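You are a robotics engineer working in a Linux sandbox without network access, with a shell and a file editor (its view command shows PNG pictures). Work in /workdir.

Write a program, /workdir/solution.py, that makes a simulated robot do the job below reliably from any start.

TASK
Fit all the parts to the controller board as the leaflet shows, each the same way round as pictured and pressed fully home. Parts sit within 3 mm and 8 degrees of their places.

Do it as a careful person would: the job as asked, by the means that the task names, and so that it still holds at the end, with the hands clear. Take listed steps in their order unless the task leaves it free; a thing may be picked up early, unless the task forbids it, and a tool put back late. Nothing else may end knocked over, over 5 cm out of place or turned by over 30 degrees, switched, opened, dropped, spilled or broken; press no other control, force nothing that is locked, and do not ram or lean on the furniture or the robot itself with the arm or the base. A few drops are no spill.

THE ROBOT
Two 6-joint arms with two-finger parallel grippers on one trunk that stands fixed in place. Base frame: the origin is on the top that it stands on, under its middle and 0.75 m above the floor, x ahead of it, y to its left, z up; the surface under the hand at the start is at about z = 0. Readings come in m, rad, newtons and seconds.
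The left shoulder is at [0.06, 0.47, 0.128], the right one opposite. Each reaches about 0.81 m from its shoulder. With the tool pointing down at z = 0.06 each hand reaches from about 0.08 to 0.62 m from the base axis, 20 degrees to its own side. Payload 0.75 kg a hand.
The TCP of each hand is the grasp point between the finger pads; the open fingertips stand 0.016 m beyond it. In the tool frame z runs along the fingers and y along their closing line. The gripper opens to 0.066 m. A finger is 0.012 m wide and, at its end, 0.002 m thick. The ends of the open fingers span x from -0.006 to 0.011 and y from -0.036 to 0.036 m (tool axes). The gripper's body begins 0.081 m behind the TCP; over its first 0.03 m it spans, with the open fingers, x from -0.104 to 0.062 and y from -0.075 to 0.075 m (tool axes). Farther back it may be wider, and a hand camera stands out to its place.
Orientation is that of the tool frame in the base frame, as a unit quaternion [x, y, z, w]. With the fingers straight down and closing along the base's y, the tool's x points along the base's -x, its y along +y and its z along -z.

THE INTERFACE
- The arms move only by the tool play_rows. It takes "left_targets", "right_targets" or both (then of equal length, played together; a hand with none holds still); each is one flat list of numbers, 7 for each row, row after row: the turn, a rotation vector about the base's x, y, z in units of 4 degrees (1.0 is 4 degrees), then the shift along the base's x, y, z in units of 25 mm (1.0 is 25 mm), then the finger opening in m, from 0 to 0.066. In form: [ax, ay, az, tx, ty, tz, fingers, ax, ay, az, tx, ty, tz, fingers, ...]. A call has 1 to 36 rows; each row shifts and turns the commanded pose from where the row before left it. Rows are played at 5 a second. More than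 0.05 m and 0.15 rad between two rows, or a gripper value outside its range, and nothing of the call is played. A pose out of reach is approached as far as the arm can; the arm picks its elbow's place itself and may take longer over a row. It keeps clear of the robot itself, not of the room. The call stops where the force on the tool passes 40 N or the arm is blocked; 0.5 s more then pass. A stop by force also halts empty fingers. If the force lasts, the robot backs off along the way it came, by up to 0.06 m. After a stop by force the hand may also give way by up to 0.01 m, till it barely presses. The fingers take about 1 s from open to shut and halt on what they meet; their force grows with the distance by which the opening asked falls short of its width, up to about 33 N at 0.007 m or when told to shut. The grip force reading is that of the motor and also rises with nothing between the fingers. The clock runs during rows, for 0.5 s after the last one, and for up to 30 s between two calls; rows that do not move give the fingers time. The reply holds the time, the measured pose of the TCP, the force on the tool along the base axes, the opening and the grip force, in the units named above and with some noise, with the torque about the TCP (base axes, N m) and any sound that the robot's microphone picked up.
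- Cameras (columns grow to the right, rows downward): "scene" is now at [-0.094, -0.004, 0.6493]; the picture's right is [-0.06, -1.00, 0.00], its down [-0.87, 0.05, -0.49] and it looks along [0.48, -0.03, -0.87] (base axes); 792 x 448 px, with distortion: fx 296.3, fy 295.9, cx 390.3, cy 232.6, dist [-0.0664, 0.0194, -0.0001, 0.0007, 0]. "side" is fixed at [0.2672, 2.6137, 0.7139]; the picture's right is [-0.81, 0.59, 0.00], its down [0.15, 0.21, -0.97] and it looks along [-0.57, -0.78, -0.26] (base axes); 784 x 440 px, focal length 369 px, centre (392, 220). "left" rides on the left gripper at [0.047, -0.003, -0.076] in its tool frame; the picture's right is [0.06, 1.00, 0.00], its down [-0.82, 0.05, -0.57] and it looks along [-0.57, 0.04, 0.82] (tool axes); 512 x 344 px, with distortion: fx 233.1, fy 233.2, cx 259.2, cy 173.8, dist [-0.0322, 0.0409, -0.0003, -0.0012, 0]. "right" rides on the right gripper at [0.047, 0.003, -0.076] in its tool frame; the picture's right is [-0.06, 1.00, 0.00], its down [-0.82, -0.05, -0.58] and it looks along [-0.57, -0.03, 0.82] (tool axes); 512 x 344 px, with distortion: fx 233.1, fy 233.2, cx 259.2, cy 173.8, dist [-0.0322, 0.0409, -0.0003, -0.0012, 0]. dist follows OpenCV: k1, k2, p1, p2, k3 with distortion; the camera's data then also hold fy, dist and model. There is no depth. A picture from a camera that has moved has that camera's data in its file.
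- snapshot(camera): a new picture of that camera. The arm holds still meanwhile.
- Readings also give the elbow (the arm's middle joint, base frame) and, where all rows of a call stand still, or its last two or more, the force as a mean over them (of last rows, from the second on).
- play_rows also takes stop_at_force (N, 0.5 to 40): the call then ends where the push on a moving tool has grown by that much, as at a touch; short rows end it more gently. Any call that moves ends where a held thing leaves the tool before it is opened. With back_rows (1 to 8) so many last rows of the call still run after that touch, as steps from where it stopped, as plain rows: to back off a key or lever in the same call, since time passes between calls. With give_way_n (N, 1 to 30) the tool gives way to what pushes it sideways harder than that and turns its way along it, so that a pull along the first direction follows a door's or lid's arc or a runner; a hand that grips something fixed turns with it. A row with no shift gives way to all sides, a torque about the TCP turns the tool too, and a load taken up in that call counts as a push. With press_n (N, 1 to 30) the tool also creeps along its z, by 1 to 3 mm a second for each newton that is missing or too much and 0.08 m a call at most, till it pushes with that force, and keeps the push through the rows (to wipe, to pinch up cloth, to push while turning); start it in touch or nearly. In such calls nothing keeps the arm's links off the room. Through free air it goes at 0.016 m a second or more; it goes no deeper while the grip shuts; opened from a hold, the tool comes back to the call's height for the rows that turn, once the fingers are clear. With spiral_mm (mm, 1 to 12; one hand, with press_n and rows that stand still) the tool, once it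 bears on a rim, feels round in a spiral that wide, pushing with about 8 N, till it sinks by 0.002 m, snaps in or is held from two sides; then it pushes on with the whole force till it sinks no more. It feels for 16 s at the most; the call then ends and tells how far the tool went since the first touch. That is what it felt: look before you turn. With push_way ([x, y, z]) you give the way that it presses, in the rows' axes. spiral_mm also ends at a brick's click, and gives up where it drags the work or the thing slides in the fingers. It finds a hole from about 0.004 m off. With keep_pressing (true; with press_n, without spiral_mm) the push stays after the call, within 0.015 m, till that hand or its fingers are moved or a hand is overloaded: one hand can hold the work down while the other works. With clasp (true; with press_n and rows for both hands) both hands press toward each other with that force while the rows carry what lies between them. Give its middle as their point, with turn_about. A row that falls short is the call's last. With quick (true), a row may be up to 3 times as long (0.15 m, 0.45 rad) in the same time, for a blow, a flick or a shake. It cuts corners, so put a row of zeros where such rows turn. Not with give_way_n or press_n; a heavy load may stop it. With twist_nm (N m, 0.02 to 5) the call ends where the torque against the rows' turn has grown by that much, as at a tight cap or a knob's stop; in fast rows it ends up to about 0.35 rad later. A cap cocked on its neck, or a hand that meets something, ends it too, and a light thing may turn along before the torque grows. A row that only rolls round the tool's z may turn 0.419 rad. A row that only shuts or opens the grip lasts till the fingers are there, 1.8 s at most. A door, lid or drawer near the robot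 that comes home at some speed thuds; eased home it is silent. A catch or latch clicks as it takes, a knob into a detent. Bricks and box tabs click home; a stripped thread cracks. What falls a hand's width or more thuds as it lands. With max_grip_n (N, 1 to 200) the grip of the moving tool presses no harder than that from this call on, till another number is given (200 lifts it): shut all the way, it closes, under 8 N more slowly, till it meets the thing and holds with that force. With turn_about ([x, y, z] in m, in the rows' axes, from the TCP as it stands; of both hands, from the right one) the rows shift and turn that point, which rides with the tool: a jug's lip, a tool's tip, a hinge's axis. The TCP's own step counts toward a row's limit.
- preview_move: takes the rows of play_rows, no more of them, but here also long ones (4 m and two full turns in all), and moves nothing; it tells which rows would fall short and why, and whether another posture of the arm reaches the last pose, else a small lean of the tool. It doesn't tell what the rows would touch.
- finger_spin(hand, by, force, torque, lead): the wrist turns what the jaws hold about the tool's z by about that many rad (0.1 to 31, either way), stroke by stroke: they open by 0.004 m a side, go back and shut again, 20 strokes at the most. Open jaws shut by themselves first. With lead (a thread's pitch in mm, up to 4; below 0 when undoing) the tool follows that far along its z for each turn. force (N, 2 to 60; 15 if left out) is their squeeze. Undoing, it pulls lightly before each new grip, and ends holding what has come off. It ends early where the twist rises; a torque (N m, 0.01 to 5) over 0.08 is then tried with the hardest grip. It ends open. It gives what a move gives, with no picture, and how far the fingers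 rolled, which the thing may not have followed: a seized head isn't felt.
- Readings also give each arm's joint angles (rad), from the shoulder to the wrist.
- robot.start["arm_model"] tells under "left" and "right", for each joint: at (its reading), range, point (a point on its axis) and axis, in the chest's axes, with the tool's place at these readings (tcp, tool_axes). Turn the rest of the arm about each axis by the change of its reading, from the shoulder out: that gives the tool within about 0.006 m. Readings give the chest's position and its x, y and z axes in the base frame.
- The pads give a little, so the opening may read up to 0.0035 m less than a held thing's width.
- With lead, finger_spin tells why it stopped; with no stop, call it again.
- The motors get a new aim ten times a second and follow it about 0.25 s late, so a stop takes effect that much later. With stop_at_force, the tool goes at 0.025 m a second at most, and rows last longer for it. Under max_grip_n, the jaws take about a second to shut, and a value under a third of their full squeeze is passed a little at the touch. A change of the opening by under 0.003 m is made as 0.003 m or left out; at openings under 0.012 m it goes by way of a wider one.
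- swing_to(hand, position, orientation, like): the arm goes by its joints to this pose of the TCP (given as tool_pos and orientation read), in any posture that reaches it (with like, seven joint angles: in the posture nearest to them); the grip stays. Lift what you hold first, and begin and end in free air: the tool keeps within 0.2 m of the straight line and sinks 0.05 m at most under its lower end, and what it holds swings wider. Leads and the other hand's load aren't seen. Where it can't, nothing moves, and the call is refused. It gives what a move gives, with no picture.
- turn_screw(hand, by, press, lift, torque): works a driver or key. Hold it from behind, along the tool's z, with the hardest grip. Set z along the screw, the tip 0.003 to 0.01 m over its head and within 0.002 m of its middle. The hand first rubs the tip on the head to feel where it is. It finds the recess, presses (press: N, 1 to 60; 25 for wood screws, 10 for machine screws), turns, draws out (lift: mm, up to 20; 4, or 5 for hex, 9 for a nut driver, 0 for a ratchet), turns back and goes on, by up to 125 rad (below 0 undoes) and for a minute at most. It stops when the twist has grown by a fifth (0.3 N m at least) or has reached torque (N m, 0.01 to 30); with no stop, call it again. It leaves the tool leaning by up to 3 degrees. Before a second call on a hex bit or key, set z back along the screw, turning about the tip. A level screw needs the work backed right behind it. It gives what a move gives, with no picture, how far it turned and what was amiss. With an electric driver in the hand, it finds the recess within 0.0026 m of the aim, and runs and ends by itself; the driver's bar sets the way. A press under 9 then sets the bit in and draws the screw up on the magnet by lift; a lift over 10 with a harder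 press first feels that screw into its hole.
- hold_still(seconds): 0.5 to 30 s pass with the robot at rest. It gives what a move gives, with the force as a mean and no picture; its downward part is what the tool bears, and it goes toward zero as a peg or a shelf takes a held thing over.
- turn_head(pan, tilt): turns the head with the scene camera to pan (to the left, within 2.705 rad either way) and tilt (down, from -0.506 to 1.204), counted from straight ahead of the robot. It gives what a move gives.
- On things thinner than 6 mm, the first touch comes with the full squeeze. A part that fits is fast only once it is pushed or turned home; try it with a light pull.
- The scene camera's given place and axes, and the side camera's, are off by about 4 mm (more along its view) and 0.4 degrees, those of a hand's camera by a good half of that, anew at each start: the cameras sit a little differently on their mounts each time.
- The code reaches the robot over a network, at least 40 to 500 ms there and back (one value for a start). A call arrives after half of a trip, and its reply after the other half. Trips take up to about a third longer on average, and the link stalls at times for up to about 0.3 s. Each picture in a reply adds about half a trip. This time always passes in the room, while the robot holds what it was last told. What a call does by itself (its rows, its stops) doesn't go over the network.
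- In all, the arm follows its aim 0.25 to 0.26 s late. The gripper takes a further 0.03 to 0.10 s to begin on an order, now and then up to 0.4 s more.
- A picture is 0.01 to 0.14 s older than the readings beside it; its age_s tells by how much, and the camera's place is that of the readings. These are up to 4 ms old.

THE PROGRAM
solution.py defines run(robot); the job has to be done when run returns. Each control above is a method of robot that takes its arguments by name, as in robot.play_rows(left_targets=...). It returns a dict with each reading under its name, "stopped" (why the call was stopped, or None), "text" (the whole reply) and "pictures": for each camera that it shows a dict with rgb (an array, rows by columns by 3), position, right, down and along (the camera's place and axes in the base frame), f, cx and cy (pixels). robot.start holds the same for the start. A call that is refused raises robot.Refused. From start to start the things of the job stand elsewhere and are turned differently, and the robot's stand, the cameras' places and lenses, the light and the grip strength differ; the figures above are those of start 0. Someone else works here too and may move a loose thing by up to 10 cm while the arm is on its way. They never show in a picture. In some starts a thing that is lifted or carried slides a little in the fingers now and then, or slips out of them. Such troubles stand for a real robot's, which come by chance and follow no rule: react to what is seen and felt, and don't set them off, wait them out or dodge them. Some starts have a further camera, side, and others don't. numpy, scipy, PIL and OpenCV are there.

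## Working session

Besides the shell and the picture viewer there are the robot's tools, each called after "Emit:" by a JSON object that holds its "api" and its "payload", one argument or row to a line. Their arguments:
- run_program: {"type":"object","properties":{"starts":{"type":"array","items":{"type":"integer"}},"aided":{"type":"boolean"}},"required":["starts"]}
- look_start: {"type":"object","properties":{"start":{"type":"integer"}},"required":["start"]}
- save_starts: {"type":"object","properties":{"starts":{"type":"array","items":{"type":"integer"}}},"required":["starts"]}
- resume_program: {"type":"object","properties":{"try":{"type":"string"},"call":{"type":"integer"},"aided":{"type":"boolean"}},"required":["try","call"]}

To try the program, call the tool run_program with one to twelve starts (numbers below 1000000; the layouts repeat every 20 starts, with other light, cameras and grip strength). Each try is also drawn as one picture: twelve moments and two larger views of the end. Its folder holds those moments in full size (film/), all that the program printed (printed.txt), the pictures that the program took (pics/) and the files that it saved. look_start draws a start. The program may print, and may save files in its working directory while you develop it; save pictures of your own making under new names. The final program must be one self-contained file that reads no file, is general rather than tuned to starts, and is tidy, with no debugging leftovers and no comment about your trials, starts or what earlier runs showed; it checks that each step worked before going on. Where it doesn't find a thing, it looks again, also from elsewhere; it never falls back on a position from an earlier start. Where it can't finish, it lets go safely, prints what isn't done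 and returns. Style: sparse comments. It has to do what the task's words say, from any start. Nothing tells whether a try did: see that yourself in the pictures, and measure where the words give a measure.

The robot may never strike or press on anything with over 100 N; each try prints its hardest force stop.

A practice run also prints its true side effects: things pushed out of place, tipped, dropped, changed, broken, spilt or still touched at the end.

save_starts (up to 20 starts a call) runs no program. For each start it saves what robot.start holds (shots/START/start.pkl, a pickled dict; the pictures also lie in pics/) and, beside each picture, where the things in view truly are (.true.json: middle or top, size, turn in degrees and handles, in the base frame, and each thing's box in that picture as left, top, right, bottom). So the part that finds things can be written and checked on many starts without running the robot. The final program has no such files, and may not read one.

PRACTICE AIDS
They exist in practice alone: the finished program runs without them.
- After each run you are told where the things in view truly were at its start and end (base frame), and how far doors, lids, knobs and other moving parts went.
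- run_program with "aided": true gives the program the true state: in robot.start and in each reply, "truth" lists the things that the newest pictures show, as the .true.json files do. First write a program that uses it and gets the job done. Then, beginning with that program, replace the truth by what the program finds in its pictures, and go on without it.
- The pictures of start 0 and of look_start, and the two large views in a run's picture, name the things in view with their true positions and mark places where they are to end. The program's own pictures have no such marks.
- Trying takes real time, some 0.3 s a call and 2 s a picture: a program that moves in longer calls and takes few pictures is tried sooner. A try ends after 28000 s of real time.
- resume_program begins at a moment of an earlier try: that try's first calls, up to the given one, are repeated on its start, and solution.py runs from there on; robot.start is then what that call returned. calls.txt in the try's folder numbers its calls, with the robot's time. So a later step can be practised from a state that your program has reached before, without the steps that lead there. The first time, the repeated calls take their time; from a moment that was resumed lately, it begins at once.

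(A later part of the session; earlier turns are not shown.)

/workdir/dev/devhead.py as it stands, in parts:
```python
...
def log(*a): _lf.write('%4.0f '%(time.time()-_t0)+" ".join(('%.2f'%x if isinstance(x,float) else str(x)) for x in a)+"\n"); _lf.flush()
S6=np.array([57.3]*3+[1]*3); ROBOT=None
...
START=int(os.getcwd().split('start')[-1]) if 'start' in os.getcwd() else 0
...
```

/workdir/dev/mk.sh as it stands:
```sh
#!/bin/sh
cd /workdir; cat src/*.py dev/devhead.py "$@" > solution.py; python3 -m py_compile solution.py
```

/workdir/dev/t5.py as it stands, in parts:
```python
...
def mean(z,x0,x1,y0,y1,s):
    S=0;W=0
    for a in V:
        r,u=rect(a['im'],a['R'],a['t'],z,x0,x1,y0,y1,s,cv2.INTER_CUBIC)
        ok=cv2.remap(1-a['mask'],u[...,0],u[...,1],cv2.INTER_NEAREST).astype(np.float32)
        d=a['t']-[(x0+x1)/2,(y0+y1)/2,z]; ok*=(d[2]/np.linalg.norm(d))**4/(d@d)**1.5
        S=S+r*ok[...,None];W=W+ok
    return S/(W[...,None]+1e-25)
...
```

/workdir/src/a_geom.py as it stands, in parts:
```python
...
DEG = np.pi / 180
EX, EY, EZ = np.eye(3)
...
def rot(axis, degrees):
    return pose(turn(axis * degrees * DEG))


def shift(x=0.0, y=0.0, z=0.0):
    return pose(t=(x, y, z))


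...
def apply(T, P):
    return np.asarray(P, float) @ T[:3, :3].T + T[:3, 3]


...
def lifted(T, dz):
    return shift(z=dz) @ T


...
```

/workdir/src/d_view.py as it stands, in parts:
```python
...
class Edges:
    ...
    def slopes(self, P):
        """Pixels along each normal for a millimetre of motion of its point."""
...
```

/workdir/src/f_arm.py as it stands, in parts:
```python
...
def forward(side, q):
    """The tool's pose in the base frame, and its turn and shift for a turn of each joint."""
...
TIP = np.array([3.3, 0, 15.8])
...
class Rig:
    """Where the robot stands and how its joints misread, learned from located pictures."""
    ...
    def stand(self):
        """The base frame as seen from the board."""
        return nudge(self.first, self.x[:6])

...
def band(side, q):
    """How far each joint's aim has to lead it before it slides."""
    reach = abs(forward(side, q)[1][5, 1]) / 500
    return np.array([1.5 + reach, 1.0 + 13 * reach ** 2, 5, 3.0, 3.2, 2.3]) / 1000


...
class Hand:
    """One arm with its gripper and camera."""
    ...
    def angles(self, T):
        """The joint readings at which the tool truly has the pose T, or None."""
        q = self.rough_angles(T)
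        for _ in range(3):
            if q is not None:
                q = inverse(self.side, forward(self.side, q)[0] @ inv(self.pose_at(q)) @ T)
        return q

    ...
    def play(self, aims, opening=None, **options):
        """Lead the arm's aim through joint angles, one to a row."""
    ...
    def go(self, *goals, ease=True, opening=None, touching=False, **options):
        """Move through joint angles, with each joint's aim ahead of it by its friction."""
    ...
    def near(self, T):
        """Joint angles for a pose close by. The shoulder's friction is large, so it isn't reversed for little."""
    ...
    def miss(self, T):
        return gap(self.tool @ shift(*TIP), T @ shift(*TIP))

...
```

```bash
cd /workdir; for s in 5 8 18 10 3 0; do echo == $s; grep -E 'try|DONE|TROUB|press|Error|snap|hover' runs/021_start$s/log.txt | cut -c6-200; done
```

```text
== 5
   hover [-0.5 -0.3  0.3 -1.8 -0.2 17.5] board [ 0.   0.  -0.1 -0.   0.   0. ]
   try (0, 0) [-0.2  0.2  3.7] [ 0.4  0.4 -0.2 -1.5  0.1  1.9] -> [-1.   0.1  0.8] F 0 -> [0.  0.2 0.1] F 13
   try (0, 0) [-0.5  0.6  5.9] [ 0.2  0.3 -0.1 -1.1 -0.1  3.1] -> [-1.3  0.   0.1] F 8 -> [-0.9  0.2 -0.7] F 12
   try (0.6, 0.3) [ 1.3 -0.7  1.9] [0.3 0.4 0.1 1.  0.3 1.9] -> [-0.3  0.1 -0.1] F 5 -> [-0.2  0.1 -1.7] F 10
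   try (-0.6, -0.3) [-2.1  1.6  6.4] [ 0.1  0.1  0.3 -0.3  0.   0.3] -> [-0.2 -0.  -0.2] F 5 -> [ 0.1 -0.2 -0.4] F 8
   try (0.3, -0.7) [-0.6 -0.8  5.4] [ 0.   0.2  0.2 -0.6 -0.1 -0.1] -> [-0.5 -0.1 -0.5] F 9 -> [ 0.1  0.  -1.5] F 13
   try (-0.3, 0.7) [-0.9 -0.3  2. ] [-0.1 -0.   0.3  0.1 -0.3  1.9] -> [-0.7 -0.2  0.7] F 5 -> [-0.5 -0.3 -0.2] F 7
   try (1.2, -0.2) [ 1.  -0.3  0.7] [-0.1 -0.3 -0.   0.1 -0.2  2.1] -> [-1.1 -0.2  0.2] F 12 -> [-1.  -0.2  0. ] F 8
   try (-1.2, 0.2) [-1.9 -0.   4.7] [ 0.1  0.   0.1 -1.3 -0.2  1.6] -> [-2.4  1.4  1.1] F 10 -> [-2.2  1.3  1.1] F 8
   try (0.5, 1.1) [-1.9  2.   8.3] [ 0.2  0.6 -0.   0.7 -0.5  1.5] -> [ 0.2 -0.2 -0.3] F 7 -> [ 0.2 -0.  -1.9] F 16
   try (-0.5, -1.1) [ 0.6 -2.1  3.9] [ 0.2 -0.6  0.3 -0.4 -0.5  2.1] -> [-0.7 -0.6 -0.2] F 6 -> [-0.7 -0.6 -0.3] F 10
TROUBLE no entry
== 8
   hover [-0.2 -0.3  0.1  0.3  1.8 16. ] board [ 0.  0.  0.  0. -0.  0.]
   try (0, 0) [ 0.2 -0.3  2.6] [ 0.1  0.  -0.1 -0.1 -0.3  2.2] -> [-0.7  0.1 -0.7] F 6 -> [ 0.3 -0.1 -2. ] F 11
   try (0, 0) [-1.9 -0.6  6.3] [ 0.1  0.8  0.1 -0.8 -0.4  2.8] -> [-0.9  0.3 -0.7] F 4 -> [ 0.2 -0.  -2.8] F 12
   press 16 [0.9 0.3 0.9 0.3 0.1 4. ] [-7.4  3.7 15.5]
   press 20 [1.3 0.5 1.1 0.3 0.1 3.4] [-9.2  5.2 20.4]
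      call 59 play_rows  heard: snap
   press 24 [ 1.8  0.5  1.3  0.5  0.2 -0.2] [-11.3   6.3  19.9]
   DONE terminal True 1 0.66 [ 0.7  0.4  0.7  0.1 -0.1  0.7] | err [ 0.1 -0.2  1.3] yaw 1/1 tilt 1/1 board [0. 0. 0. 0. 0. 0.]
   hover [-0.1 -0.5  0.1 -0.1  0.7 12.3] board [0.  0.  0.1 0.  0.  0. ]
   try (0, 0) [-0.1 -0.8  5.3] [0.2 0.3 0.2 0.5 1.1 1.4] -> [-1.6  0.1 -0.2] F 3 -> [-1.7  0.1 -0.1] F 12
   try (0, 0) [0.1 0.3 6. ] [ 0.6  0.8  0.2 -1.9  0.8  4.3] -> [-0.2  0.3 -1.5] F 11 -> [ 0.4  0.2 -3.1] F 10
   press 16 [ 1.3  0.1 -0.   0.6 -0.   3.1] [-8.1  3.3 17.1]
      call 101 play_rows  heard: snap
   press 20 [ 1.6 -0.1  0.   0.5  0.2 -0.4] [-11.5   4.6  18.3]
   DONE terminal True 1 0.64 [ 0.1 -0.1 -0.8  0.  -0.3  1. ] | err [ 0.1 -0.4  1.7] yaw -1/0 tilt 0/1 board [0. 0. 0. 0. 0. 0.]
   hover [ 0.6  0.1 -0.2 -0.5 -1.  20.4] board [ 0.   0.   0.1  0.1 -0.   0. ]
   try (0, 0) [-1.5 -0.2  6.3] [ 0.2  0.4  0.2 -1.6 -0.1  6.3] -> [-1.5  3.6  3.6] F 23 -> [-0.7  5.   2.3] F 21
   try (0, 0) [0.3 3.2 3. ] [ 0.2  0.2 -0.4  0.3  2.5  3.5] -> [0.4 2.4 1.6] F 8 -> [0.4 2.4 1.5] F 9
   try (0.6, 0.3) [-0.3 -2.7  4.8] [ 0.2  0.6 -0.4 -0.8  0.8  3.1] -> [-1.1  1.6  2.6] F 14 -> [-1.1  1.8  2.5] F 16
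   try (-0.6, -0.3) [-1.8  0.1  5.4] [ 0.2  0.4  0.  -2.   0.3  3.4] -> [-2.4  1.   3.2] F 17 -> [-2.4  1.2  3.1] F 16
   try (0.3, -0.7) [-0.8 -0.1  5.4] [ 0.4 -0.1 -0.   0.1  1.2  2.7] -> [0.2 1.4 2.5] F 17 -> [0.3 1.6 2.5] F 17
   try (-0.3, 0.7) [-0.7  1.2  5.7] [ 0.1  0.4 -0.2 -1.7  0.8  3.1] -> [-2.1  1.9  2.4] F 18 -> [-2.2  2.2  2.3] F 18
   try (1.2, -0.2) [0.6 0.3 4.5] [ 0.1 -0.2  0.2  0.2 -0.5  3.3] -> [0.3 0.9 2.6] F 17 -> [0.7 1.3 2.4] F 19
   try (-1.2, 0.2) [-2.7  1.3  5.4] [ 0.1  0.1 -0.2 -0.7  1.   3. ] -> [-1.1  1.6  2.6] F 19 -> [-1.2  2.1  2.3] F 17
   try (0.5, 1.1) [0.  1.4 5.7] [0.6 0.4 0.  0.6 2.3 2.1] -> [0.6 2.3 2. ] F 12 -> [0.7 2.4 2. ] F 14
   try (-0.5, -1.1) [-0.3 -0.7  6.1] [ 0.4  0.1 -0.1 -0.4  0.1  3.6] -> [-1.   1.5  2.5] F 20 -> [-1.1  2.   2.2] F 19
TROUBLE no entry
== 18
   hover [ 0.1  0.4 -0.1  2.1 -2.  15.3] board [ 0.   0.  -0.2 -0.1  0.   0. ]
   try (0, 0) [0.3 0.7 3.5] [-0.1 -0.3 -0.1  0.8  0.8  2. ] -> [0.7 1.  1.5] F 15 -> [-0.3  0.9 -0.7] F 14
   try (0, 0) [0.  0.6 3.8] [-0.1  0.  -0.2  1.   0.7  1.8] -> [1.  0.7 1.7] F 13 -> [-0.   0.9  1.1] F 6
   try (0.6, 0.3) [1.7 0.5 5.3] [ 0.4  0.  -0.  -0.4  2.   4. ] -> [0.8 1.  1.5] F 11 -> [0.6 1.1 1.4] F 10
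   try (-0.6, -0.3) [ 2.9 -0.6  5.6] [-0.  -0.2 -0.  -0.1  1.   2.8] -> [-0.1  0.6  0.7] F 12 -> [-0.4  0.8  0.2] F 11
   try (0.3, -0.7) [1.7 0.9 5.5] [-0.1  0.2  0.1  0.9 -1.1  2.1] -> [ 1.  -0.8  2. ] F 14 -> [ 0.9 -0.7  1.9] F 16
   try (-0.3, 0.7) [2.2 0.6 5. ] [ 0.5 -0.1 -0.3  0.9  1.9  3.4] -> [0.8 1.6 2.2] F 11 -> [0.9 1.8 2. ] F 13
   try (1.2, -0.2) [ 1.8 -0.1  5.3] [-0.2 -0.  -0.   2.3 -0.   2.2] -> [3.4 1.1 1.9] F 14 -> [3.3 1.1 1.8] F 14
   try (-1.2, 0.2) [-1.7 -0.4  4.6] [ 0.5 -0.2 -0.2  0.2  2.7  2.4] -> [-0.   2.5  2. ] F 12 -> [0.1 2.6 2. ] F 8
   try (0.5, 1.1) [1.6 1.  5.5] [0.5 0.  0.1 0.5 1.7 2.8] -> [0.6 1.9 2.2] F 11 -> [0.4 2.  2.2] F 12
   try (-0.5, -1.1) [-0.7 -1.7  3. ] [-0.1  0.2  0.1  0.1 -1.2  2.8] -> [ 0.6 -0.7  2.6] F 15 -> [ 0.5 -0.7  2.6] F 17
TROUBLE no entry
== 10
   hover [-0.4  0.5 -0.2  0.1 -0.1 11. ] board [ 0.  0. -0.  0. -0.  0.]
   try (0, 0) [1.3 0.1 7.3] [ 0.1 -0.   0.3  0.1 -0.1  1.2] -> [0.3 0.1 0.1] F 13 -> [-0.1  0.1 -0.2] F 13
   try (0, 0) [1.5 0.9 5.3] [ 0.2  0.   0.1  0.2 -0.   0.3] -> [ 0.1 -0.1  0.2] F 7 -> [-0.3 -0.  -0.8] F 11
   try (0.6, 0.3) [ 0.2 -1.   4.9] [-0.3  0.   0.   1.6 -0.1  3. ] -> [1.3 1.  0.5] F 11 -> [1.3 1.1 0.4] F 14
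   try (-0.6, -0.3) [-0.1 -0.2  2. ] [-0.2 -0.1 -0.3 -0.2  0.   0.4] -> [-0.4  0.  -0.4] F 7 -> [-0.5  0.  -0.5] F 7
   try (0.3, -0.7) [ 1.2 -0.6  7.2] [ 0.2 -0.1  0.   0.  -0.3  1.1] -> [ 0.6 -0.2  0.7] F 5 -> [ 0.3 -0.3  0. ] F 9
      call 51 play_rows  heard: snap
   try (-0.3, 0.7) [0.8 2.2 8.1] [ 0.1 -0.2 -0.  -0.1  0.1 -0.3] -> [ 0.1  0.1 -0.8] F 8 -> [-1.   0.3 -4.4] F 19
   DONE processor True 5 0.48 [-1.2 -2.4 -0.1  0.7  0.1  3.7] | err [0.6 0.3 3.2] yaw -0/0 tilt 3/1 board [ 0.   0.  -0.1  0.  -0.   0. ]
   hover [ 0.   0.3  0.1  1.5  0.3 14.6] board [ 0.   0.  -0.3 -0.1 -0.   0. ]
   try (0, 0) [ 0.5 -0.9  5.7] [ 0.3 -0.3  0.3 -1.3  2.1  4.2] -> [-1.4  2.2  3.6] F 15 -> [-1.3  2.3  3.6] F 13
   try (0, 0) [1.1 0.3 4.5] [-0.1 -0.2  0.1  1.3  0.2  3.1] -> [1.2 0.4 3.1] F 16 -> [1.  0.3 3.1] F 16
   try (0.6, 0.3) [-0.   0.3  2. ] [-0.1  0.3  0.   0.1  0.4  2. ] -> [0.1 0.4 1.9] F 9 -> [-0.2  0.5  1.7] F 15
   try (-0.6, -0.3) [-1.2  0.3  3.2] [ 0.3  0.3 -0.  -1.2  0.4  3.4] -> [-0.1  0.5  2. ] F 10 -> [-0.4  0.5  1.5] F 6
      call 88 play_rows  heard: snap
   try (0.3, -0.7) [0.1 2.1 7. ] [ 0.4 -0.4  0.4  0.3  1.   1.9] -> [-0.2  1.1 -3.3] F 16 -> [-0.2  1.1 -3.3] F 16
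   DONE driver True 4 0.67 [-1.2 -0.4 -0.2 -0.4  0.8  2.7] | err [-0.4  1.4  3. ] yaw -0/0 tilt 1/2 board [ 0.   0.  -0.3 -0.2  0.   0. ]
   hover [-0.1  0.  -0.5 -0.2  0.2 14.6] board [ 0.   0.   0.  -0.1 -0.2  0. ]
   try (0, 0) [-0.1  0.6  4.6] [-0.2 -0.   0.1  0.5 -0.9  0.8] -> [ 0.9 -0.3 -1.6] F 5 -> [-0.3 -6.9 -6.6] F 20
   press 16 [-15.2  -6.5   7.8  -5.8 -17.2 -10.7] [6.8 2.8 0.1]
   press 20 [-23.  -11.2  12.2  -6.1 -18.8 -11.5] [ 4.3 10.  29.1]
   press 24 [-30.8 -15.6  16.9  -6.  -20.1 -11.5] [ 4.2 10.  30.3]
   press 28 [-37.5 -19.2  20.9  -5.5 -21.2 -11.6] [17.8 14.2 31.4]
   press 32 [-37.8 -19.5  21.1  -4.8 -21.1 -11.1] [3.2 0.6 0. ]
   press 36 [-42.7 -21.5  23.9  -5.1 -22.5 -11.3] [2.1 1.  2.3]
   press 40 [-44.6 -22.3  24.3  -5.  -22.7 -11. ] [-1.6 -0.4  0.9]
   DONE red fuse False 0 0.21 [-0.2 -0.3  0.6 -0.6 -1.4 -0. ] | err [19.3  0.5  3.3] yaw -179/-105 tilt 0/90 board [ 0.   0.   0.  -0.1 -0.2  0. ]
== 3
TROUBLE fell over
== 0
   hover [-0.2 -0.2 -0.2 -1.4  2.2 18.5] board [ 0.   0.   0.1  0.  -0.1  0. ]
   try (0, 0) [0.5 1.1 5. ] [ 0.4  0.4 -0.1  0.4  1.1  5. ] -> [-0.8  1.1  3.4] F 31 -> [-1.   1.4  2.9] F 30
   try (0, 0) [0.6 0.2 2.7] [-0.3 -0.5 -0.2  0.6  0.2  2.6] -> [-0.3  0.2  2.3] F 25 -> [-0.3  0.2  2.3] F 23
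   try (0.6, 0.3) [0.3 0.7 2.7] [-0.1 -0.5 -0.3  0.4  1.   2.4] -> [0.  1.1 2.4] F 17 -> [-0.   1.3  2.3] F 15
   try (-0.6, -0.3) [-2.2  0.   5.7] [ 0.1  0.3  0.4 -1.   0.8  3.8] -> [-1.6  1.2  2.4] F 17 -> [-1.6  1.1  2.4] F 15
   try (0.3, -0.7) [-1.2  0.4  5.4] [ 0.4  0.3  0.2  1.  -0.2  2.4] -> [0.2 0.2 2.2] F 16 -> [0.2 0.2 2.2] F 9
   try (-0.3, 0.7) [-1.   1.1  7.4] [ 0.2  0.1 -0.  -0.8  1.9  2.3] -> [-0.8  1.9  2.3] F 17 -> [-0.8  2.   2.3] F 19
   try (1.2, -0.2) [-0.2 -0.4  5.5] [ 0.1  0.5 -0.   1.8  0.4  2.6] -> [1.2 1.  2.1] F 15 -> [1.3 0.9 2.2] F 15
   try (-1.2, 0.2) [-3.7  1.   5.9] [-0.   0.   0.6 -1.7 -0.2  2.2] -> [-1.8 -0.2  2.1] F 15 -> [-1.7 -0.2  2.1] F 14
   try (0.5, 1.1) [1.  2.1 5.9] [ 0.7  0.8  0.1 -0.8  1.7  2.9] -> [-1.4  1.7  2.4] F 8 -> [-1.4  1.6  2.4] F 15
   try (-0.5, -1.1) [-1.1  0.3  6.3] [ 0.1  0.4 -0.1 -2.5 -0.6  2. ] -> [-2.7  0.2 -1.5] F 5 -> [-2.8  0.2 -4.2] F 7
   press 16 [ 0.8  0.4  0.9 -2.5  0.1  3.3] [-7.9  4.5 11.8]
      call 71 play_rows  heard: snap
   press 20 [ 1.   0.5  1.  -2.4  0.1  2.2] [-3.4  2.6 14.2]
   DONE knob True 9 0.48 [-0.3 -4.4 -0.  -1.1 -0.3  7.2] | err [-1.5 -0.2  7.2] yaw 0/-70 tilt 4/0 board [ 0.   0.   0.1  0.  -0.1  0. ]
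   hover [-0.1 -0.4  0.2 -0.7  0.1 13.5] board [ 0.   0.   0.1  0.  -0.1  0. ]
   try (0, 0) [-1.1 -0.2  4.6] [-0.  -0.1 -0.4  0.9  0.2 -0.5] -> [ 0.8  0.2 -0.6] F 6 -> [ 0.8  0.3 -1.2] F 5
   try (0, 0) [-1.6  1.8  6.6] [ 0.7  0.8  0.1 -0.4  0.1  1.4] -> [ 0.9  0.2 -1.2] F 3 -> [ 0.9  0.2 -1.3] F 13
   try (0.6, 0.3) [-0.2  0.6  5.1] [ 0.4  0.5 -0.3  0.2  1.   3.2] -> [ 0.2 -0.1 -1.1] F 4 -> [ 0.5  0.2 -2.7] F 10
   press 16 [0.9 0.4 0.2 0.3 0.1 4.2] [-9.3  8.1 15.8]
   press 20 [1.5 0.6 0.2 0.4 0.  3.8] [-9.2  7.8 19.1]
      call 128 play_rows  heard: snap
   press 24 [ 1.7  0.4  0.1  0.5  0.3 -0.5] [-11.3   9.6  18. ]
   DONE relay True 2 0.56 [-0.  -0.  -0.6  0.3 -0.4 -0.3] | err [ 0.3 -0.2  0. ] yaw -0/0 tilt 0/2 board [ 0.   0.   0.1  0.  -0.   0. ]
   hover [-0.3 -0.8 -0.4  0.2  2.2 13.6] board [0.  0.  0.1 0.  0.  0. ]
   try (0, 0) [-0.6 -1.3  3.7] [ 0.2  0.4 -0.  -0.  -0.7  1.6] -> [-1.3 -0.2 -0.4] F 5 -> [-0.7 -0.1 -1. ] F 13
   try (0, 0) [-1.   0.3  6.7] [ 0.4  0.1  0.3 -0.1 -1.   2.7] -> [-1.4 -0.2 -0.4] F 5 -> [-0.9 -0.1 -0.9] F 15
   try (0.6, 0.3) [-0.4  0.3  3.3] [ 0.1 -0.2  0.1  1.8  1.   0.8] -> [ 0.3 -0.2  0.1] F 3 -> [ 1.  -0.  -0.8] F 9
   try (-0.6, -0.3) [-2.7  0.   5.2] [-0.2  0.2 -0.  -1.1 -1.1  1.1] -> [-0.6 -0.1 -1. ] F 7 -> [-0.2  0.1 -1.7] F 11
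   try (0.3, -0.7) [-1.  -1.   6.7] [ 0.  -0.3  0.   1.3 -0.2  1.1] -> [-1.  -0.  -0.7] F 7 -> [-1.  -0.1 -0.9] F 13
   try (-0.3, 0.7) [-1.7  2.1  5.8] [-0.5 -0.1  0.3 -1.4  0.1  1.5] -> [-1.9  0.5 -0.5] F 9 -> [-2.   0.7 -0.6] F 12
   try (1.2, -0.2) [0.6 0.8 6.5] [-0.1 -0.1 -0.   1.9 -0.3 -0. ] -> [ 0.5  0.1 -1.2] F 10 -> [ 0.4 -0.1 -2. ] F 11
   try (-1.2, 0.2) [-1.4  1.2  5.5] [-0.1  0.3  0.2 -1.9 -0.5  0.4] -> [-2.3  0.9 -0.4] F 10 -> [-2.1  0.8 -0.4] F 8
   try (0.5, 1.1) [0.  1.7 5.2] [-0.1 -0.   0.1  2.2  0.6  0.8] -> [-0.1  0.  -0.6] F 4 -> [-0.3  0.2 -1.7] F 8
   try (-0.5, -1.1) [-2.9  0.5  7.9] [ 0.8  0.5  0.1  0.5 -0.1  1.1] -> [ 1. -0. -1.] F 5 -> [ 0.9  0.  -1.2] F 14
TROUBLE no entry
```

```bash
cd /workdir; cat > dev/exp_s.py <<'EOF'
def tau(h):
    r=ROBOT.last; J=forward(h.side,h.q)[1]
    return -(J[:3].T@np.array(r[h.side+'_ft_torque'])*1000+J[3:].T@np.array(r[h.side+'_force']))/h.SPRING
def creep(h,T,mode,rest=2):
    point=apply(h.tool,TIP); J=h.slopes(point); e=-h.miss(T)
    free=[1,3,4,5] if mode=='wrist' else [0,1,3,4,5]
    W=1/np.array([1.0*DEG,1.0*DEG,.3*DEG,.1,.1,.5])
    d=np.zeros(6); d[free]=np.linalg.lstsq((J*W[:,None])[:,free],e*W,rcond=None)[0]
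    width=band(h.side,h.q); lag=h.lag.copy(); t=tau(h); lag[1:3]=t[1:3]; h.lag=lag
    small=np.abs(d)<np.array([.0003,.001,1,.0006,.0006,.002])
    ahead=np.where(small,0,np.sign(d)*width); d[small]=0
    if d[1]*lag[1]>0 and abs(lag[1])>.5*width[1]: ahead[1]=lag[1]
    q=h.q; aims=[q+ahead+s*d for s in(.3,.6,.85,1)]+[q+ahead+d]*rest
    h.play(aims); moved=h.q-q
    h.lag=np.where(np.abs(moved)>.0008,np.sign(moved)*width,(aims[-1]-h.q).clip(-width,width))
    return d,moved,t
def main(robot):
    np.set_printoptions(precision=1,suppress=True,linewidth=220)
    rig=Rig(); h=Hand(robot,rig,'right'); rng=np.random.default_rng(0)
    x,y={5:(330,-130),3:(330,-30),8:(283,30)}[START]
    T=rig.stand@shift(x,y,100)@rot(EZ,90)@rot(EY,180)
    for mode in('wrist','waist'):
        E=[]
        for k in range(7):
            h.go(h.angles(shift(*rng.normal(0,15,2),30)@T),ease=False); h.go(h.near(lifted(T,8))); row=[h.miss(T)*S6]
            for z in(4,2,2,-3):
                d,m,t=creep(h,lifted(T,z),mode); row.append(h.miss(T)*S6)
                if k<2: log('   z',z,'d',d*1000,'moved',m*1000,'tau',t*1000)
            log(mode,*[r[3:] for r in row],row[-1][:3]); E.append(row)
        log(mode,'rms lateral',np.sqrt((np.array(E)[:,:,3:5]**2).mean(0)).T.round(2).tolist(),'band',band('right',h.q)*1000)
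EOF
dev/mk.sh dev/exp_s.py
```

```text
(no output)
```

Emit:
{"api": "run_program", "payload": {
  "starts": [5,8]
}}

```text
start 5: the program ran to its end; ended at 159 s after 84 calls; force stops 0; side effects: none; picture: runs/022_start5/film.png
truly, at the start (base frame, m): processor module middle [0.309, -0.203, 0.014], turned -10.0 degrees; driver module middle [0.419, -0.112, 0.014], turned -68.0 degrees; driver module middle [0.334, 0.059, 0.014], turned -135.0 degrees; driver module middle [0.351, 0.24, 0.012], turned 42.0 degrees; plug-in relay middle [0.303, -0.322, 0.014], turned 30.0 degrees; plug-in relay middle [0.32, -0.262, 0.014], turned 45.0 degrees; blade fuse middle [0.379, 0.249, 0.002], turned -168.0 degrees; blade fuse middle [0.298, 0.259, 0.002], turned 103.0 degrees; terminal plug middle [0.396, -0.375, 0.007], turned 142.0 degrees; terminal plug middle [0.348, -0.332, 0.013], turned 167.0 degrees; terminal plug middle [0.418, -0.235, 0.013], turned -101.0 degrees; power plug middle [0.342, -0.397, 0.006], turned 161.0 degrees; controller board middle [0.325, -0.07, 0.023], turned -90.0 degrees; controller kit board middle [0.325, -0.07, 0.008], turned -90.0 degrees; controller leaflet middle [0.617, -0.066, 0.133], turned -89.0 degrees; test lead middle [0.372, 0.438, 0.009]
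truly, at the end (base frame, m): driver module middle [0.419, -0.112, 0.014], turned -68.0 degrees; driver module middle [0.334, 0.059, 0.014], turned -135.0 degrees; driver module middle [0.351, 0.24, 0.012], turned 42.0 degrees; blade fuse middle [0.379, 0.249, 0.002], turned -168.0 degrees; blade fuse middle [0.298, 0.259, 0.002], turned 103.0 degrees; controller board middle [0.325, -0.07, 0.023], turned -90.0 degrees; controller kit board middle [0.325, -0.07, 0.008], turned -90.0 degrees; controller leaflet middle [0.617, -0.066, 0.133], turned -89.0 degrees; turntable kit board middle [0.365, -0.07, -0.207], turned -90.0 degrees; test lead middle [0.372, 0.438, 0.009]; test lead middle [0.288, 0.437, 0.009]; test lead middle [0.456, 0.438, 0.009]; test lead middle [0.204, 0.437, 0.009]; pancake stepper middle [0.29, 0.236, -0.191], turned -90.0 degrees; lead board middle [0.456, 0.468, 0.003], turned 0.0 degrees; double gear middle [0.377, 0.225, -0.201], turned -90.0 degrees

start 8: the program ran to its end; ended at 67 s after 36 calls; force stops 0; side effects: none; picture: runs/022_start8/film.png
truly, at the start (base frame, m): processor module middle [0.389, 0.258, 0.008], turned 170.0 degrees; driver module middle [0.337, 0.067, 0.014], turned -141.0 degrees; driver module middle [0.42, 0.038, 0.014], turned 10.0 degrees; driver module middle [0.311, 0.231, 0.01], turned -55.0 degrees; plug-in relay middle [0.389, -0.271, 0.014], turned 136.0 degrees; plug-in relay middle [0.394, -0.353, 0.014], turned 25.0 degrees; blade fuse middle [0.313, 0.123, 0.008], turned 116.0 degrees; blade fuse middle [0.382, 0.059, 0.008], turned -70.0 degrees; terminal plug middle [0.304, -0.275, 0.013], turned 149.0 degrees; terminal plug middle [0.283, -0.392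, 0.007], turned -25.0 degrees; terminal plug middle [0.311, -0.21, 0.013], turned -132.0 degrees; power plug middle [0.289, -0.334, 0.012], turned 80.0 degrees; speed knob middle [0.226, -0.011, 0.014], turned 54.0 degrees; controller board middle [0.325, -0.07, 0.023], turned -90.0 degrees; controller kit board middle [0.325, -0.07, 0.008], turned -90.0 degrees; controller leaflet middle [0.584, -0.071, 0.133], turned -101.0 degrees
truly, at the end (base frame, m): processor module middle [0.389, 0.258, 0.008], turned 170.0 degrees; driver module middle [0.337, 0.067, 0.014], turned -141.0 degrees; driver module middle [0.42, 0.038, 0.014], turned 10.0 degrees; driver module middle [0.311, 0.231, 0.01], turned -55.0 degrees; blade fuse middle [0.313, 0.123, 0.008], turned 116.0 degrees; blade fuse middle [0.382, 0.059, 0.008], turned -70.0 degrees; terminal plug middle [0.304, -0.275, 0.013], turned 149.0 degrees; terminal plug middle [0.283, -0.392, 0.007], turned -25.0 degrees; terminal plug middle [0.311, -0.21, 0.013], turned -132.0 degrees; speed knob middle [0.226, -0.011, 0.014], turned 54.0 degrees; controller board middle [0.325, -0.07, 0.023], turned -90.0 degrees; controller kit board middle [0.325, -0.07, 0.008], turned -90.0 degrees; controller leaflet middle [0.584, -0.071, 0.133], turned -101.0 degrees; turntable kit board middle [0.365, -0.07, -0.207], turned -90.0 degrees; test lead middle [0.288, 0.437, 0.009]; test lead middle [0.372, 0.438, 0.009]
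```

```bash
cd /workdir; cat runs/022_start5/log.txt | cut -c6-;  cat runs/022_start8/log.txt | cut -c6-
```

```text
   z 4 d [ 0.  15.8  0.   0.   0.   4. ] moved [  0.3  19.7   5.   -0.3 -13.4   6.7] tau [ -5.4   5.3   4.8 -22.5  -2.   -2.8]
   z 2 d [ 0.  -2.6  0.   0.   5.5 -2.2] moved [ 0.1 -0.4 -5.4 -0.1 16.7  0. ] tau [ 8.8  6.1  6.2 16.8  1.5  1. ]
   z 2 d [ 0.   1.4  0.   0.  -4.2 -2.1] moved [-0.3  2.7 -1.   0.3 -2.5 -6. ] tau [ -9.9  -5.9  -2.7 -11.2  13.9   4.7]
   z -3 d [ 0.  10.8  0.   0.  -2.7  3.4] moved [ 0.1 22.5  6.3 -0.1 -7.5  6.4] tau [  9.   -1.8 -11.1  17.4 -49.    0. ]
wrist [-0.3  0.4 10.9] [-0.8  0.7  0.9] [ 0.7 -0.5  2.7] [0.1 0.  1.7] [ 1.2 -0.9 -9.8] [-1.5 -2.  -0.2]
   z 4 d [0.  8.6 0.  2.5 4.7 0. ] moved [-0.  15.9 -0.4  3.6  6.6 -1.7] tau [  1.2   3.5  -0.2  -9.4 -17.7   0. ]
   z 2 d [ 0.  -2.4  0.  -1.  -2.3  0. ] moved [ 0.2 -0.   0.4 -3.4  0.3  1.8] tau [-12.3  -0.7  -6.  -21.7 -18.3   3.9]
   z 2 d [ 0.  -2.7  0.   1.9 -3.1  0. ] moved [ 1.5 -4.5  3.8  7.3 -6.8 -1.6] tau [ 3.5 -1.   3.3 -4.  13.4 -2.6]
   z -3 d [ 0.  10.8  0.  -8.5 -3.4  4. ] moved [ -0.2  -0.1  -1.3 -12.3  -9.3   5.4] tau [-5.2  0.  11.1  4.1 48.1  4.7]
wrist [-0.7  1.2  7.7] [ 0.4 -0.5  1. ] [ 0.9 -0.2  0.9] [-0.9 -1.5  1.7] [-1.1  2.   2.1] [ 0.3 -0.3 -0. ]
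wrist [-1.6  1.  11.8] [-0.5  1.8  8.5] [ 2.  -2.1 -7. ] [ 1.2 -0.3 -1.5] [-2.6  0.7  1. ] [-1.  -0.4 -0.1]
wrist [-0.3 -1.3  9.5] [ 0.4 -0.5 -0.7] [ 0.4 -0.5  0.1] [-0.4  2.3 -0.3] [-1.7  0.6  1.9] [-0.1 -0.2 -0.4]
wrist [-0.2 -0.1  9.1] [ 1.  -0.9  2.4] [ 1.8 -1.4 -1.8] [ 0.2 -0.6 -1.3] [ 0.1  0.7 -1.1] [ 0.4 -0.3 -0.2]
wrist [-1.5 -0.4  9.5] [-0.7  1.7 10.6] [ 0.2 -1.1 -2.6] [ 0.5  0.9 -2.2] [-1.4 -1.  -2.1] [-0.9 -0.9  0.1]
wrist [-2.3  1.4  7. ] [-1.9  2.3  9.9] [ 1.6 -1.4 -2.5] [-0.5  0.2 -1.5] [-0.4 -0.2 -0.5] [-1.3 -1.4  0. ]
wrist rms lateral [[1.23, 0.95, 1.26, 0.65, 1.44], [0.97, 1.37, 1.18, 1.13, 0.99]] band [ 2.4 10.8  5.   3.   3.2  2.3]
   z 4 d [-1.9 10.9  0.   1.7  0.  -3. ] moved [-2.  -0.4 -7.   3.9 -0.1 -3.8] tau [-5.6 -0.3 16.9  1.6 71.6  4. ]
   z 2 d [ 0.  20.4  0.  -2.2  8.7  0. ] moved [-1.4 30.9  8.2 -2.5  7.8 -1.6] tau [ -5.3  -3.1 -13.3   3.4 -46.3   1.2]
   z 2 d [  1.5 -15.8   0.    0.   -9.9   2.4] moved [ 4.3 -0.  -4.2  0.9 -1.4  4. ] tau [ -3.6   3.6   1.3 -22.1  -4.6  -2.4]
   z -3 d [-2.8 -1.4  0.  -0.6 -5.6  0. ] moved [-2.8 -1.2 -0.7 -0.2 -1.2 -2.2] tau [ 7.7 -8.4 -2.5  5.9 12.5 -2.7]
waist [-0.6 -0.1  8.7] [-2.3  1.2 10.9] [ 2.7 -1.3 -4.7] [ 0.2 -1.8 -3.5] [ 0.5 -0.5 -2.8] [-0.8 -1.   0. ]
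   z 4 d [-0.9 16.4  0.   0.   0.   0. ] moved [-2.5 19.2  4.9  0.8  1.2 -0.4] tau [ -7.1   4.   -0.7   4.  -19.1   5.8]
   z 2 d [ 1.6 -1.5  0.  -1.2 -8.9  0. ] moved [ 2.8  0.6 -3.3 -6.3 -8.1 -4. ] tau [ -9.    5.2   3.4 -15.2  -8.2   0.9]
   z 2 d [-1.2  0.   0.   5.2  3.5  2.8] moved [-0.3 -0.8 -1.9  6.2  7.2 10.9] tau [ 6.5 -2.3 -2.2 26.2 -7.3  5.8]
   z -3 d [-0.9 13.6  0.  -1.2 -3.5 -8. ] moved [ -1.2  16.5   3.1  -0.6  -7.3 -10.6] tau [ -4.4  -2.9  -6.2   7.4 -13.9   3.7]
waist [-0.7 -0.1 11.1] [ 1.8 -0.9  1.4] [-0.3  0.9  2. ] [-0.2 -0.6  2.9] [ 0.3 -0.2 -5.1] [-1.  -1.2  0.1]
waist [ 2.1  0.2 10. ] [-1.5  1.  10.5] [ 1.4 -1.3 -4.6] [ 0.7 -0.6 -5. ] [-1.8  1.   3.2] [ 0.1  0.4 -0.1]
waist [0.4 3.2 8.3] [-2.2  0.4  9.2] [ 0.8 -0.1 -1.5] [ 0.6 -0.5 -1.4] [-0.5  0.3 -1.4] [-0.9 -1.1 -0.2]
waist [-0.5  0.3  7.9] [-1.4 -0.8  8.7] [-0.1  0.2 -2. ] [ 1.7  0.1 -0.8] [-0.4  0.6 -0.9] [-0.4 -0.8 -0.1]
waist [ 0.8 -1.1  8.2] [ 0.  -0.3 -0.8] [ 1.9 -0.8 -0.6] [-0.1  1.  -0.2] [ 0.6 -1.2 -2.2] [-0.3 -0.3 -0.1]
waist [-0.2 -0.3 11.7] [-1.   0.   3.6] [ 1.7 -1.6 -1.8] [ 1.6 -1.3 -2.4] [-2.7  2.2 -1. ] [0.  0.1 0.3]
waist rms lateral [[0.95, 1.63, 1.54, 0.95, 1.28], [1.27, 0.77, 1.02, 1.01, 1.07]] band [ 2.4 11.   5.   3.   3.2  2.3]
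END calls 84 t 158.90
      call 1 play_rows STOP stopped in row 16 (right hand): the arm was blocked (hand on the other arm); the commanded pose is now the measured one stops so far: 1 stopped in row 16 (right hand): the arm was blocked (hand on the other arm); the commanded pose is now the measured one
      call 2 play_rows  stops so far: 1
      call 3 play_rows STOP stopped in row 6 (right hand): the arm was blocked (hand on the other arm); the commanded pose is now the measured one stops so far: 2 stopped in row 6 (right hand): the arm was blocked (hand on the other arm); the commanded pose is now the measured one
   z 4 d [   0.     9.2    0.   255.8   -0.7 -192.7] moved [ -38.6   22.1    0.5  240.3  -19.8 -125. ] tau [167.4  13.7  11.4  85.1  23.6 -71.7]
      call 4 play_rows  stops so far: 2
   z 2 d [   0.    12.     0.   117.4   26.6 -111.1] moved [-16.4  12.5  -5.5 106.7  34.3 -75.5] tau [  9.1   6.   11.6 -21.6  50.3   0.8]
      call 5 play_rows  stops so far: 2
   z 2 d [  0.   11.3   0.   56.2   2.5 -53.7] moved [ 23.9  33.9  12.3  64.4  -2.3 -81.5] tau [  4.9  -7.1 -17.8  31.5 -82.2 -28.6]
      call 6 play_rows  stops so far: 2
   z -3 d [  0.  -29.8   0.  -72.8 -15.4  48.6] moved [ -1.9 -14.7  -9.  -74.3  -8.4  47.7] tau [ -1.8   4.   -0.2   0.6 -20.4  -6.8]
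wrist [27.  47.4  9.9] [ 7.8 23.9  3. ] [ 5.5 10.   4.3] [ -3.7 -14.5 -12.6] [ 1.   1.3 -7.8] [-17.6   7.2  -0. ]
      call 7 play_rows  stops so far: 2
      call 8 play_rows  stops so far: 2
      call 9 play_rows  stops so far: 2
   z 4 d [  0.    5.2   0.  129.9  -3.2 -74.8] moved [-10.9   1.   15.4 129.  -22.8   7.2] tau [148.9 -26.4  -9.7 140.1  43.5 -64.5]
      call 10 play_rows  stops so far: 2
   z 2 d [  0.    4.    0.   29.3   5.6 -96.4] moved [ 100.6   19.1    5.4   54.8   -0.6 -244.9] tau [ 186.6  -10.6  -16.3  126.3  -52.7 -132.2]
      call 11 play_rows  stops so far: 2
   z 2 d [   0.   -35.5    0.  -284.4    0.   263.8] moved [   0.5  -32.5    7.  -285.8   -9.2  265.9] tau [ 8.5  5.   2.1 18.9 -6.2  1.8]
      call 12 play_rows  stops so far: 2
   z -3 d [ 0.  17.9  0.   2.8  0.  -7.9] moved [ -0.1   5.2 -26.6   6.8   9.8  -9. ] tau [-24.5   3.5  23.1 -26.5 127.2   1.6]
wrist [13.1 24.5  7.1] [1.7 5.9 3.5] [-21.5 -55.7  -6.9] [-0.4  0.8  6.8] [-4.2  0.8 11.8] [ 5.9 -0.4 -0. ]
      call 13 play_rows  stops so far: 2
      call 14 play_rows  stops so far: 2
      call 15 play_rows  stops so far: 2
      call 16 play_rows  stops so far: 2
      call 17 play_rows  stops so far: 2
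      call 18 play_rows  stops so far: 2
wrist [-3.3 -2.9  8.9] [-1.4  2.2 13.6] [ 0.7 -0.9 -1.3] [ 3.3 -1.5 -4.7] [-0.  -0.5 -4.2] [ 0.3 -1.5  0.2]
      call 19 play_rows  stops so far: 2
      call 20 play_rows  stops so far: 2
      call 21 play_rows  stops so far: 2
      call 22 play_rows  stops so far: 2
      call 23 play_rows  stops so far: 2
      call 24 play_rows  stops so far: 2
wrist [-2.1 -0.3  7.1] [  4.6  -1.3 -11.4] [-0.   0.3 -0.7] [-4.7  1.7 17.9] [ 1.6  0.1 -2.3] [-0.4 -1.7  0. ]
      call 25 play_rows  stops so far: 2
      call 26 play_rows  stops so far: 2
      call 27 play_rows  stops so far: 2
      call 28 play_rows  stops so far: 2
      call 29 play_rows  stops so far: 2
      call 30 play_rows  stops so far: 2
wrist [-0.5  2.4 10.2] [-2.1  1.  15.2] [ 0.1 -0.4 -5.7] [ 0.8 -0.1 -1.1] [-1.8 -2.1 -5.4] [-1.2 -1.6 -0.1]
      call 31 play_rows  stops so far: 2
      call 32 play_rows  stops so far: 2
      call 33 play_rows  stops so far: 2
      call 34 play_rows  stops so far: 2
      call 35 play_rows  stops so far: 2
      call 36 play_rows  stops so far: 2
wrist [-0.2  1.2  8.8] [-3.1  1.7 13.7] [-2.1  0.4  6. ] [  4.9  -1.6 -15.7] [  3.6  -1.9 -23.1] [-1.9 -2.7  0. ]
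Traceback (most recent call last):
e "solution.py", line 1282, in run
ry: main(ROBOT)
    ~~~~^^^^^^^
e "solution.py", line 1309, in main
.go(h.angles(shift(*rng.normal(0,15,2),30)@T),ease=False); h.go(h.near(lifted(T,8))); row=[h.miss(T)*S6]
~~~^^^^^^^^^^^^^^^^^^^^^^^^^^^^^^^^^^^^^^^^^^^^^^^^^^^^^^
e "solution.py", line 763, in go
idth = band(self.side, goal)
e "solution.py", line 678, in band
each = abs(forward(side, q)[1][5, 1]) / 500
           ~~~~~~~^^^^^^^^^
e "solution.py", line 543, in forward
or axis, angle, link in zip(AXES, q, LINKS):
                        ~~~^^^^^^^^^^^^^^^^
rror: 'NoneType' object is not iterable

END calls 36 t 67.30
```

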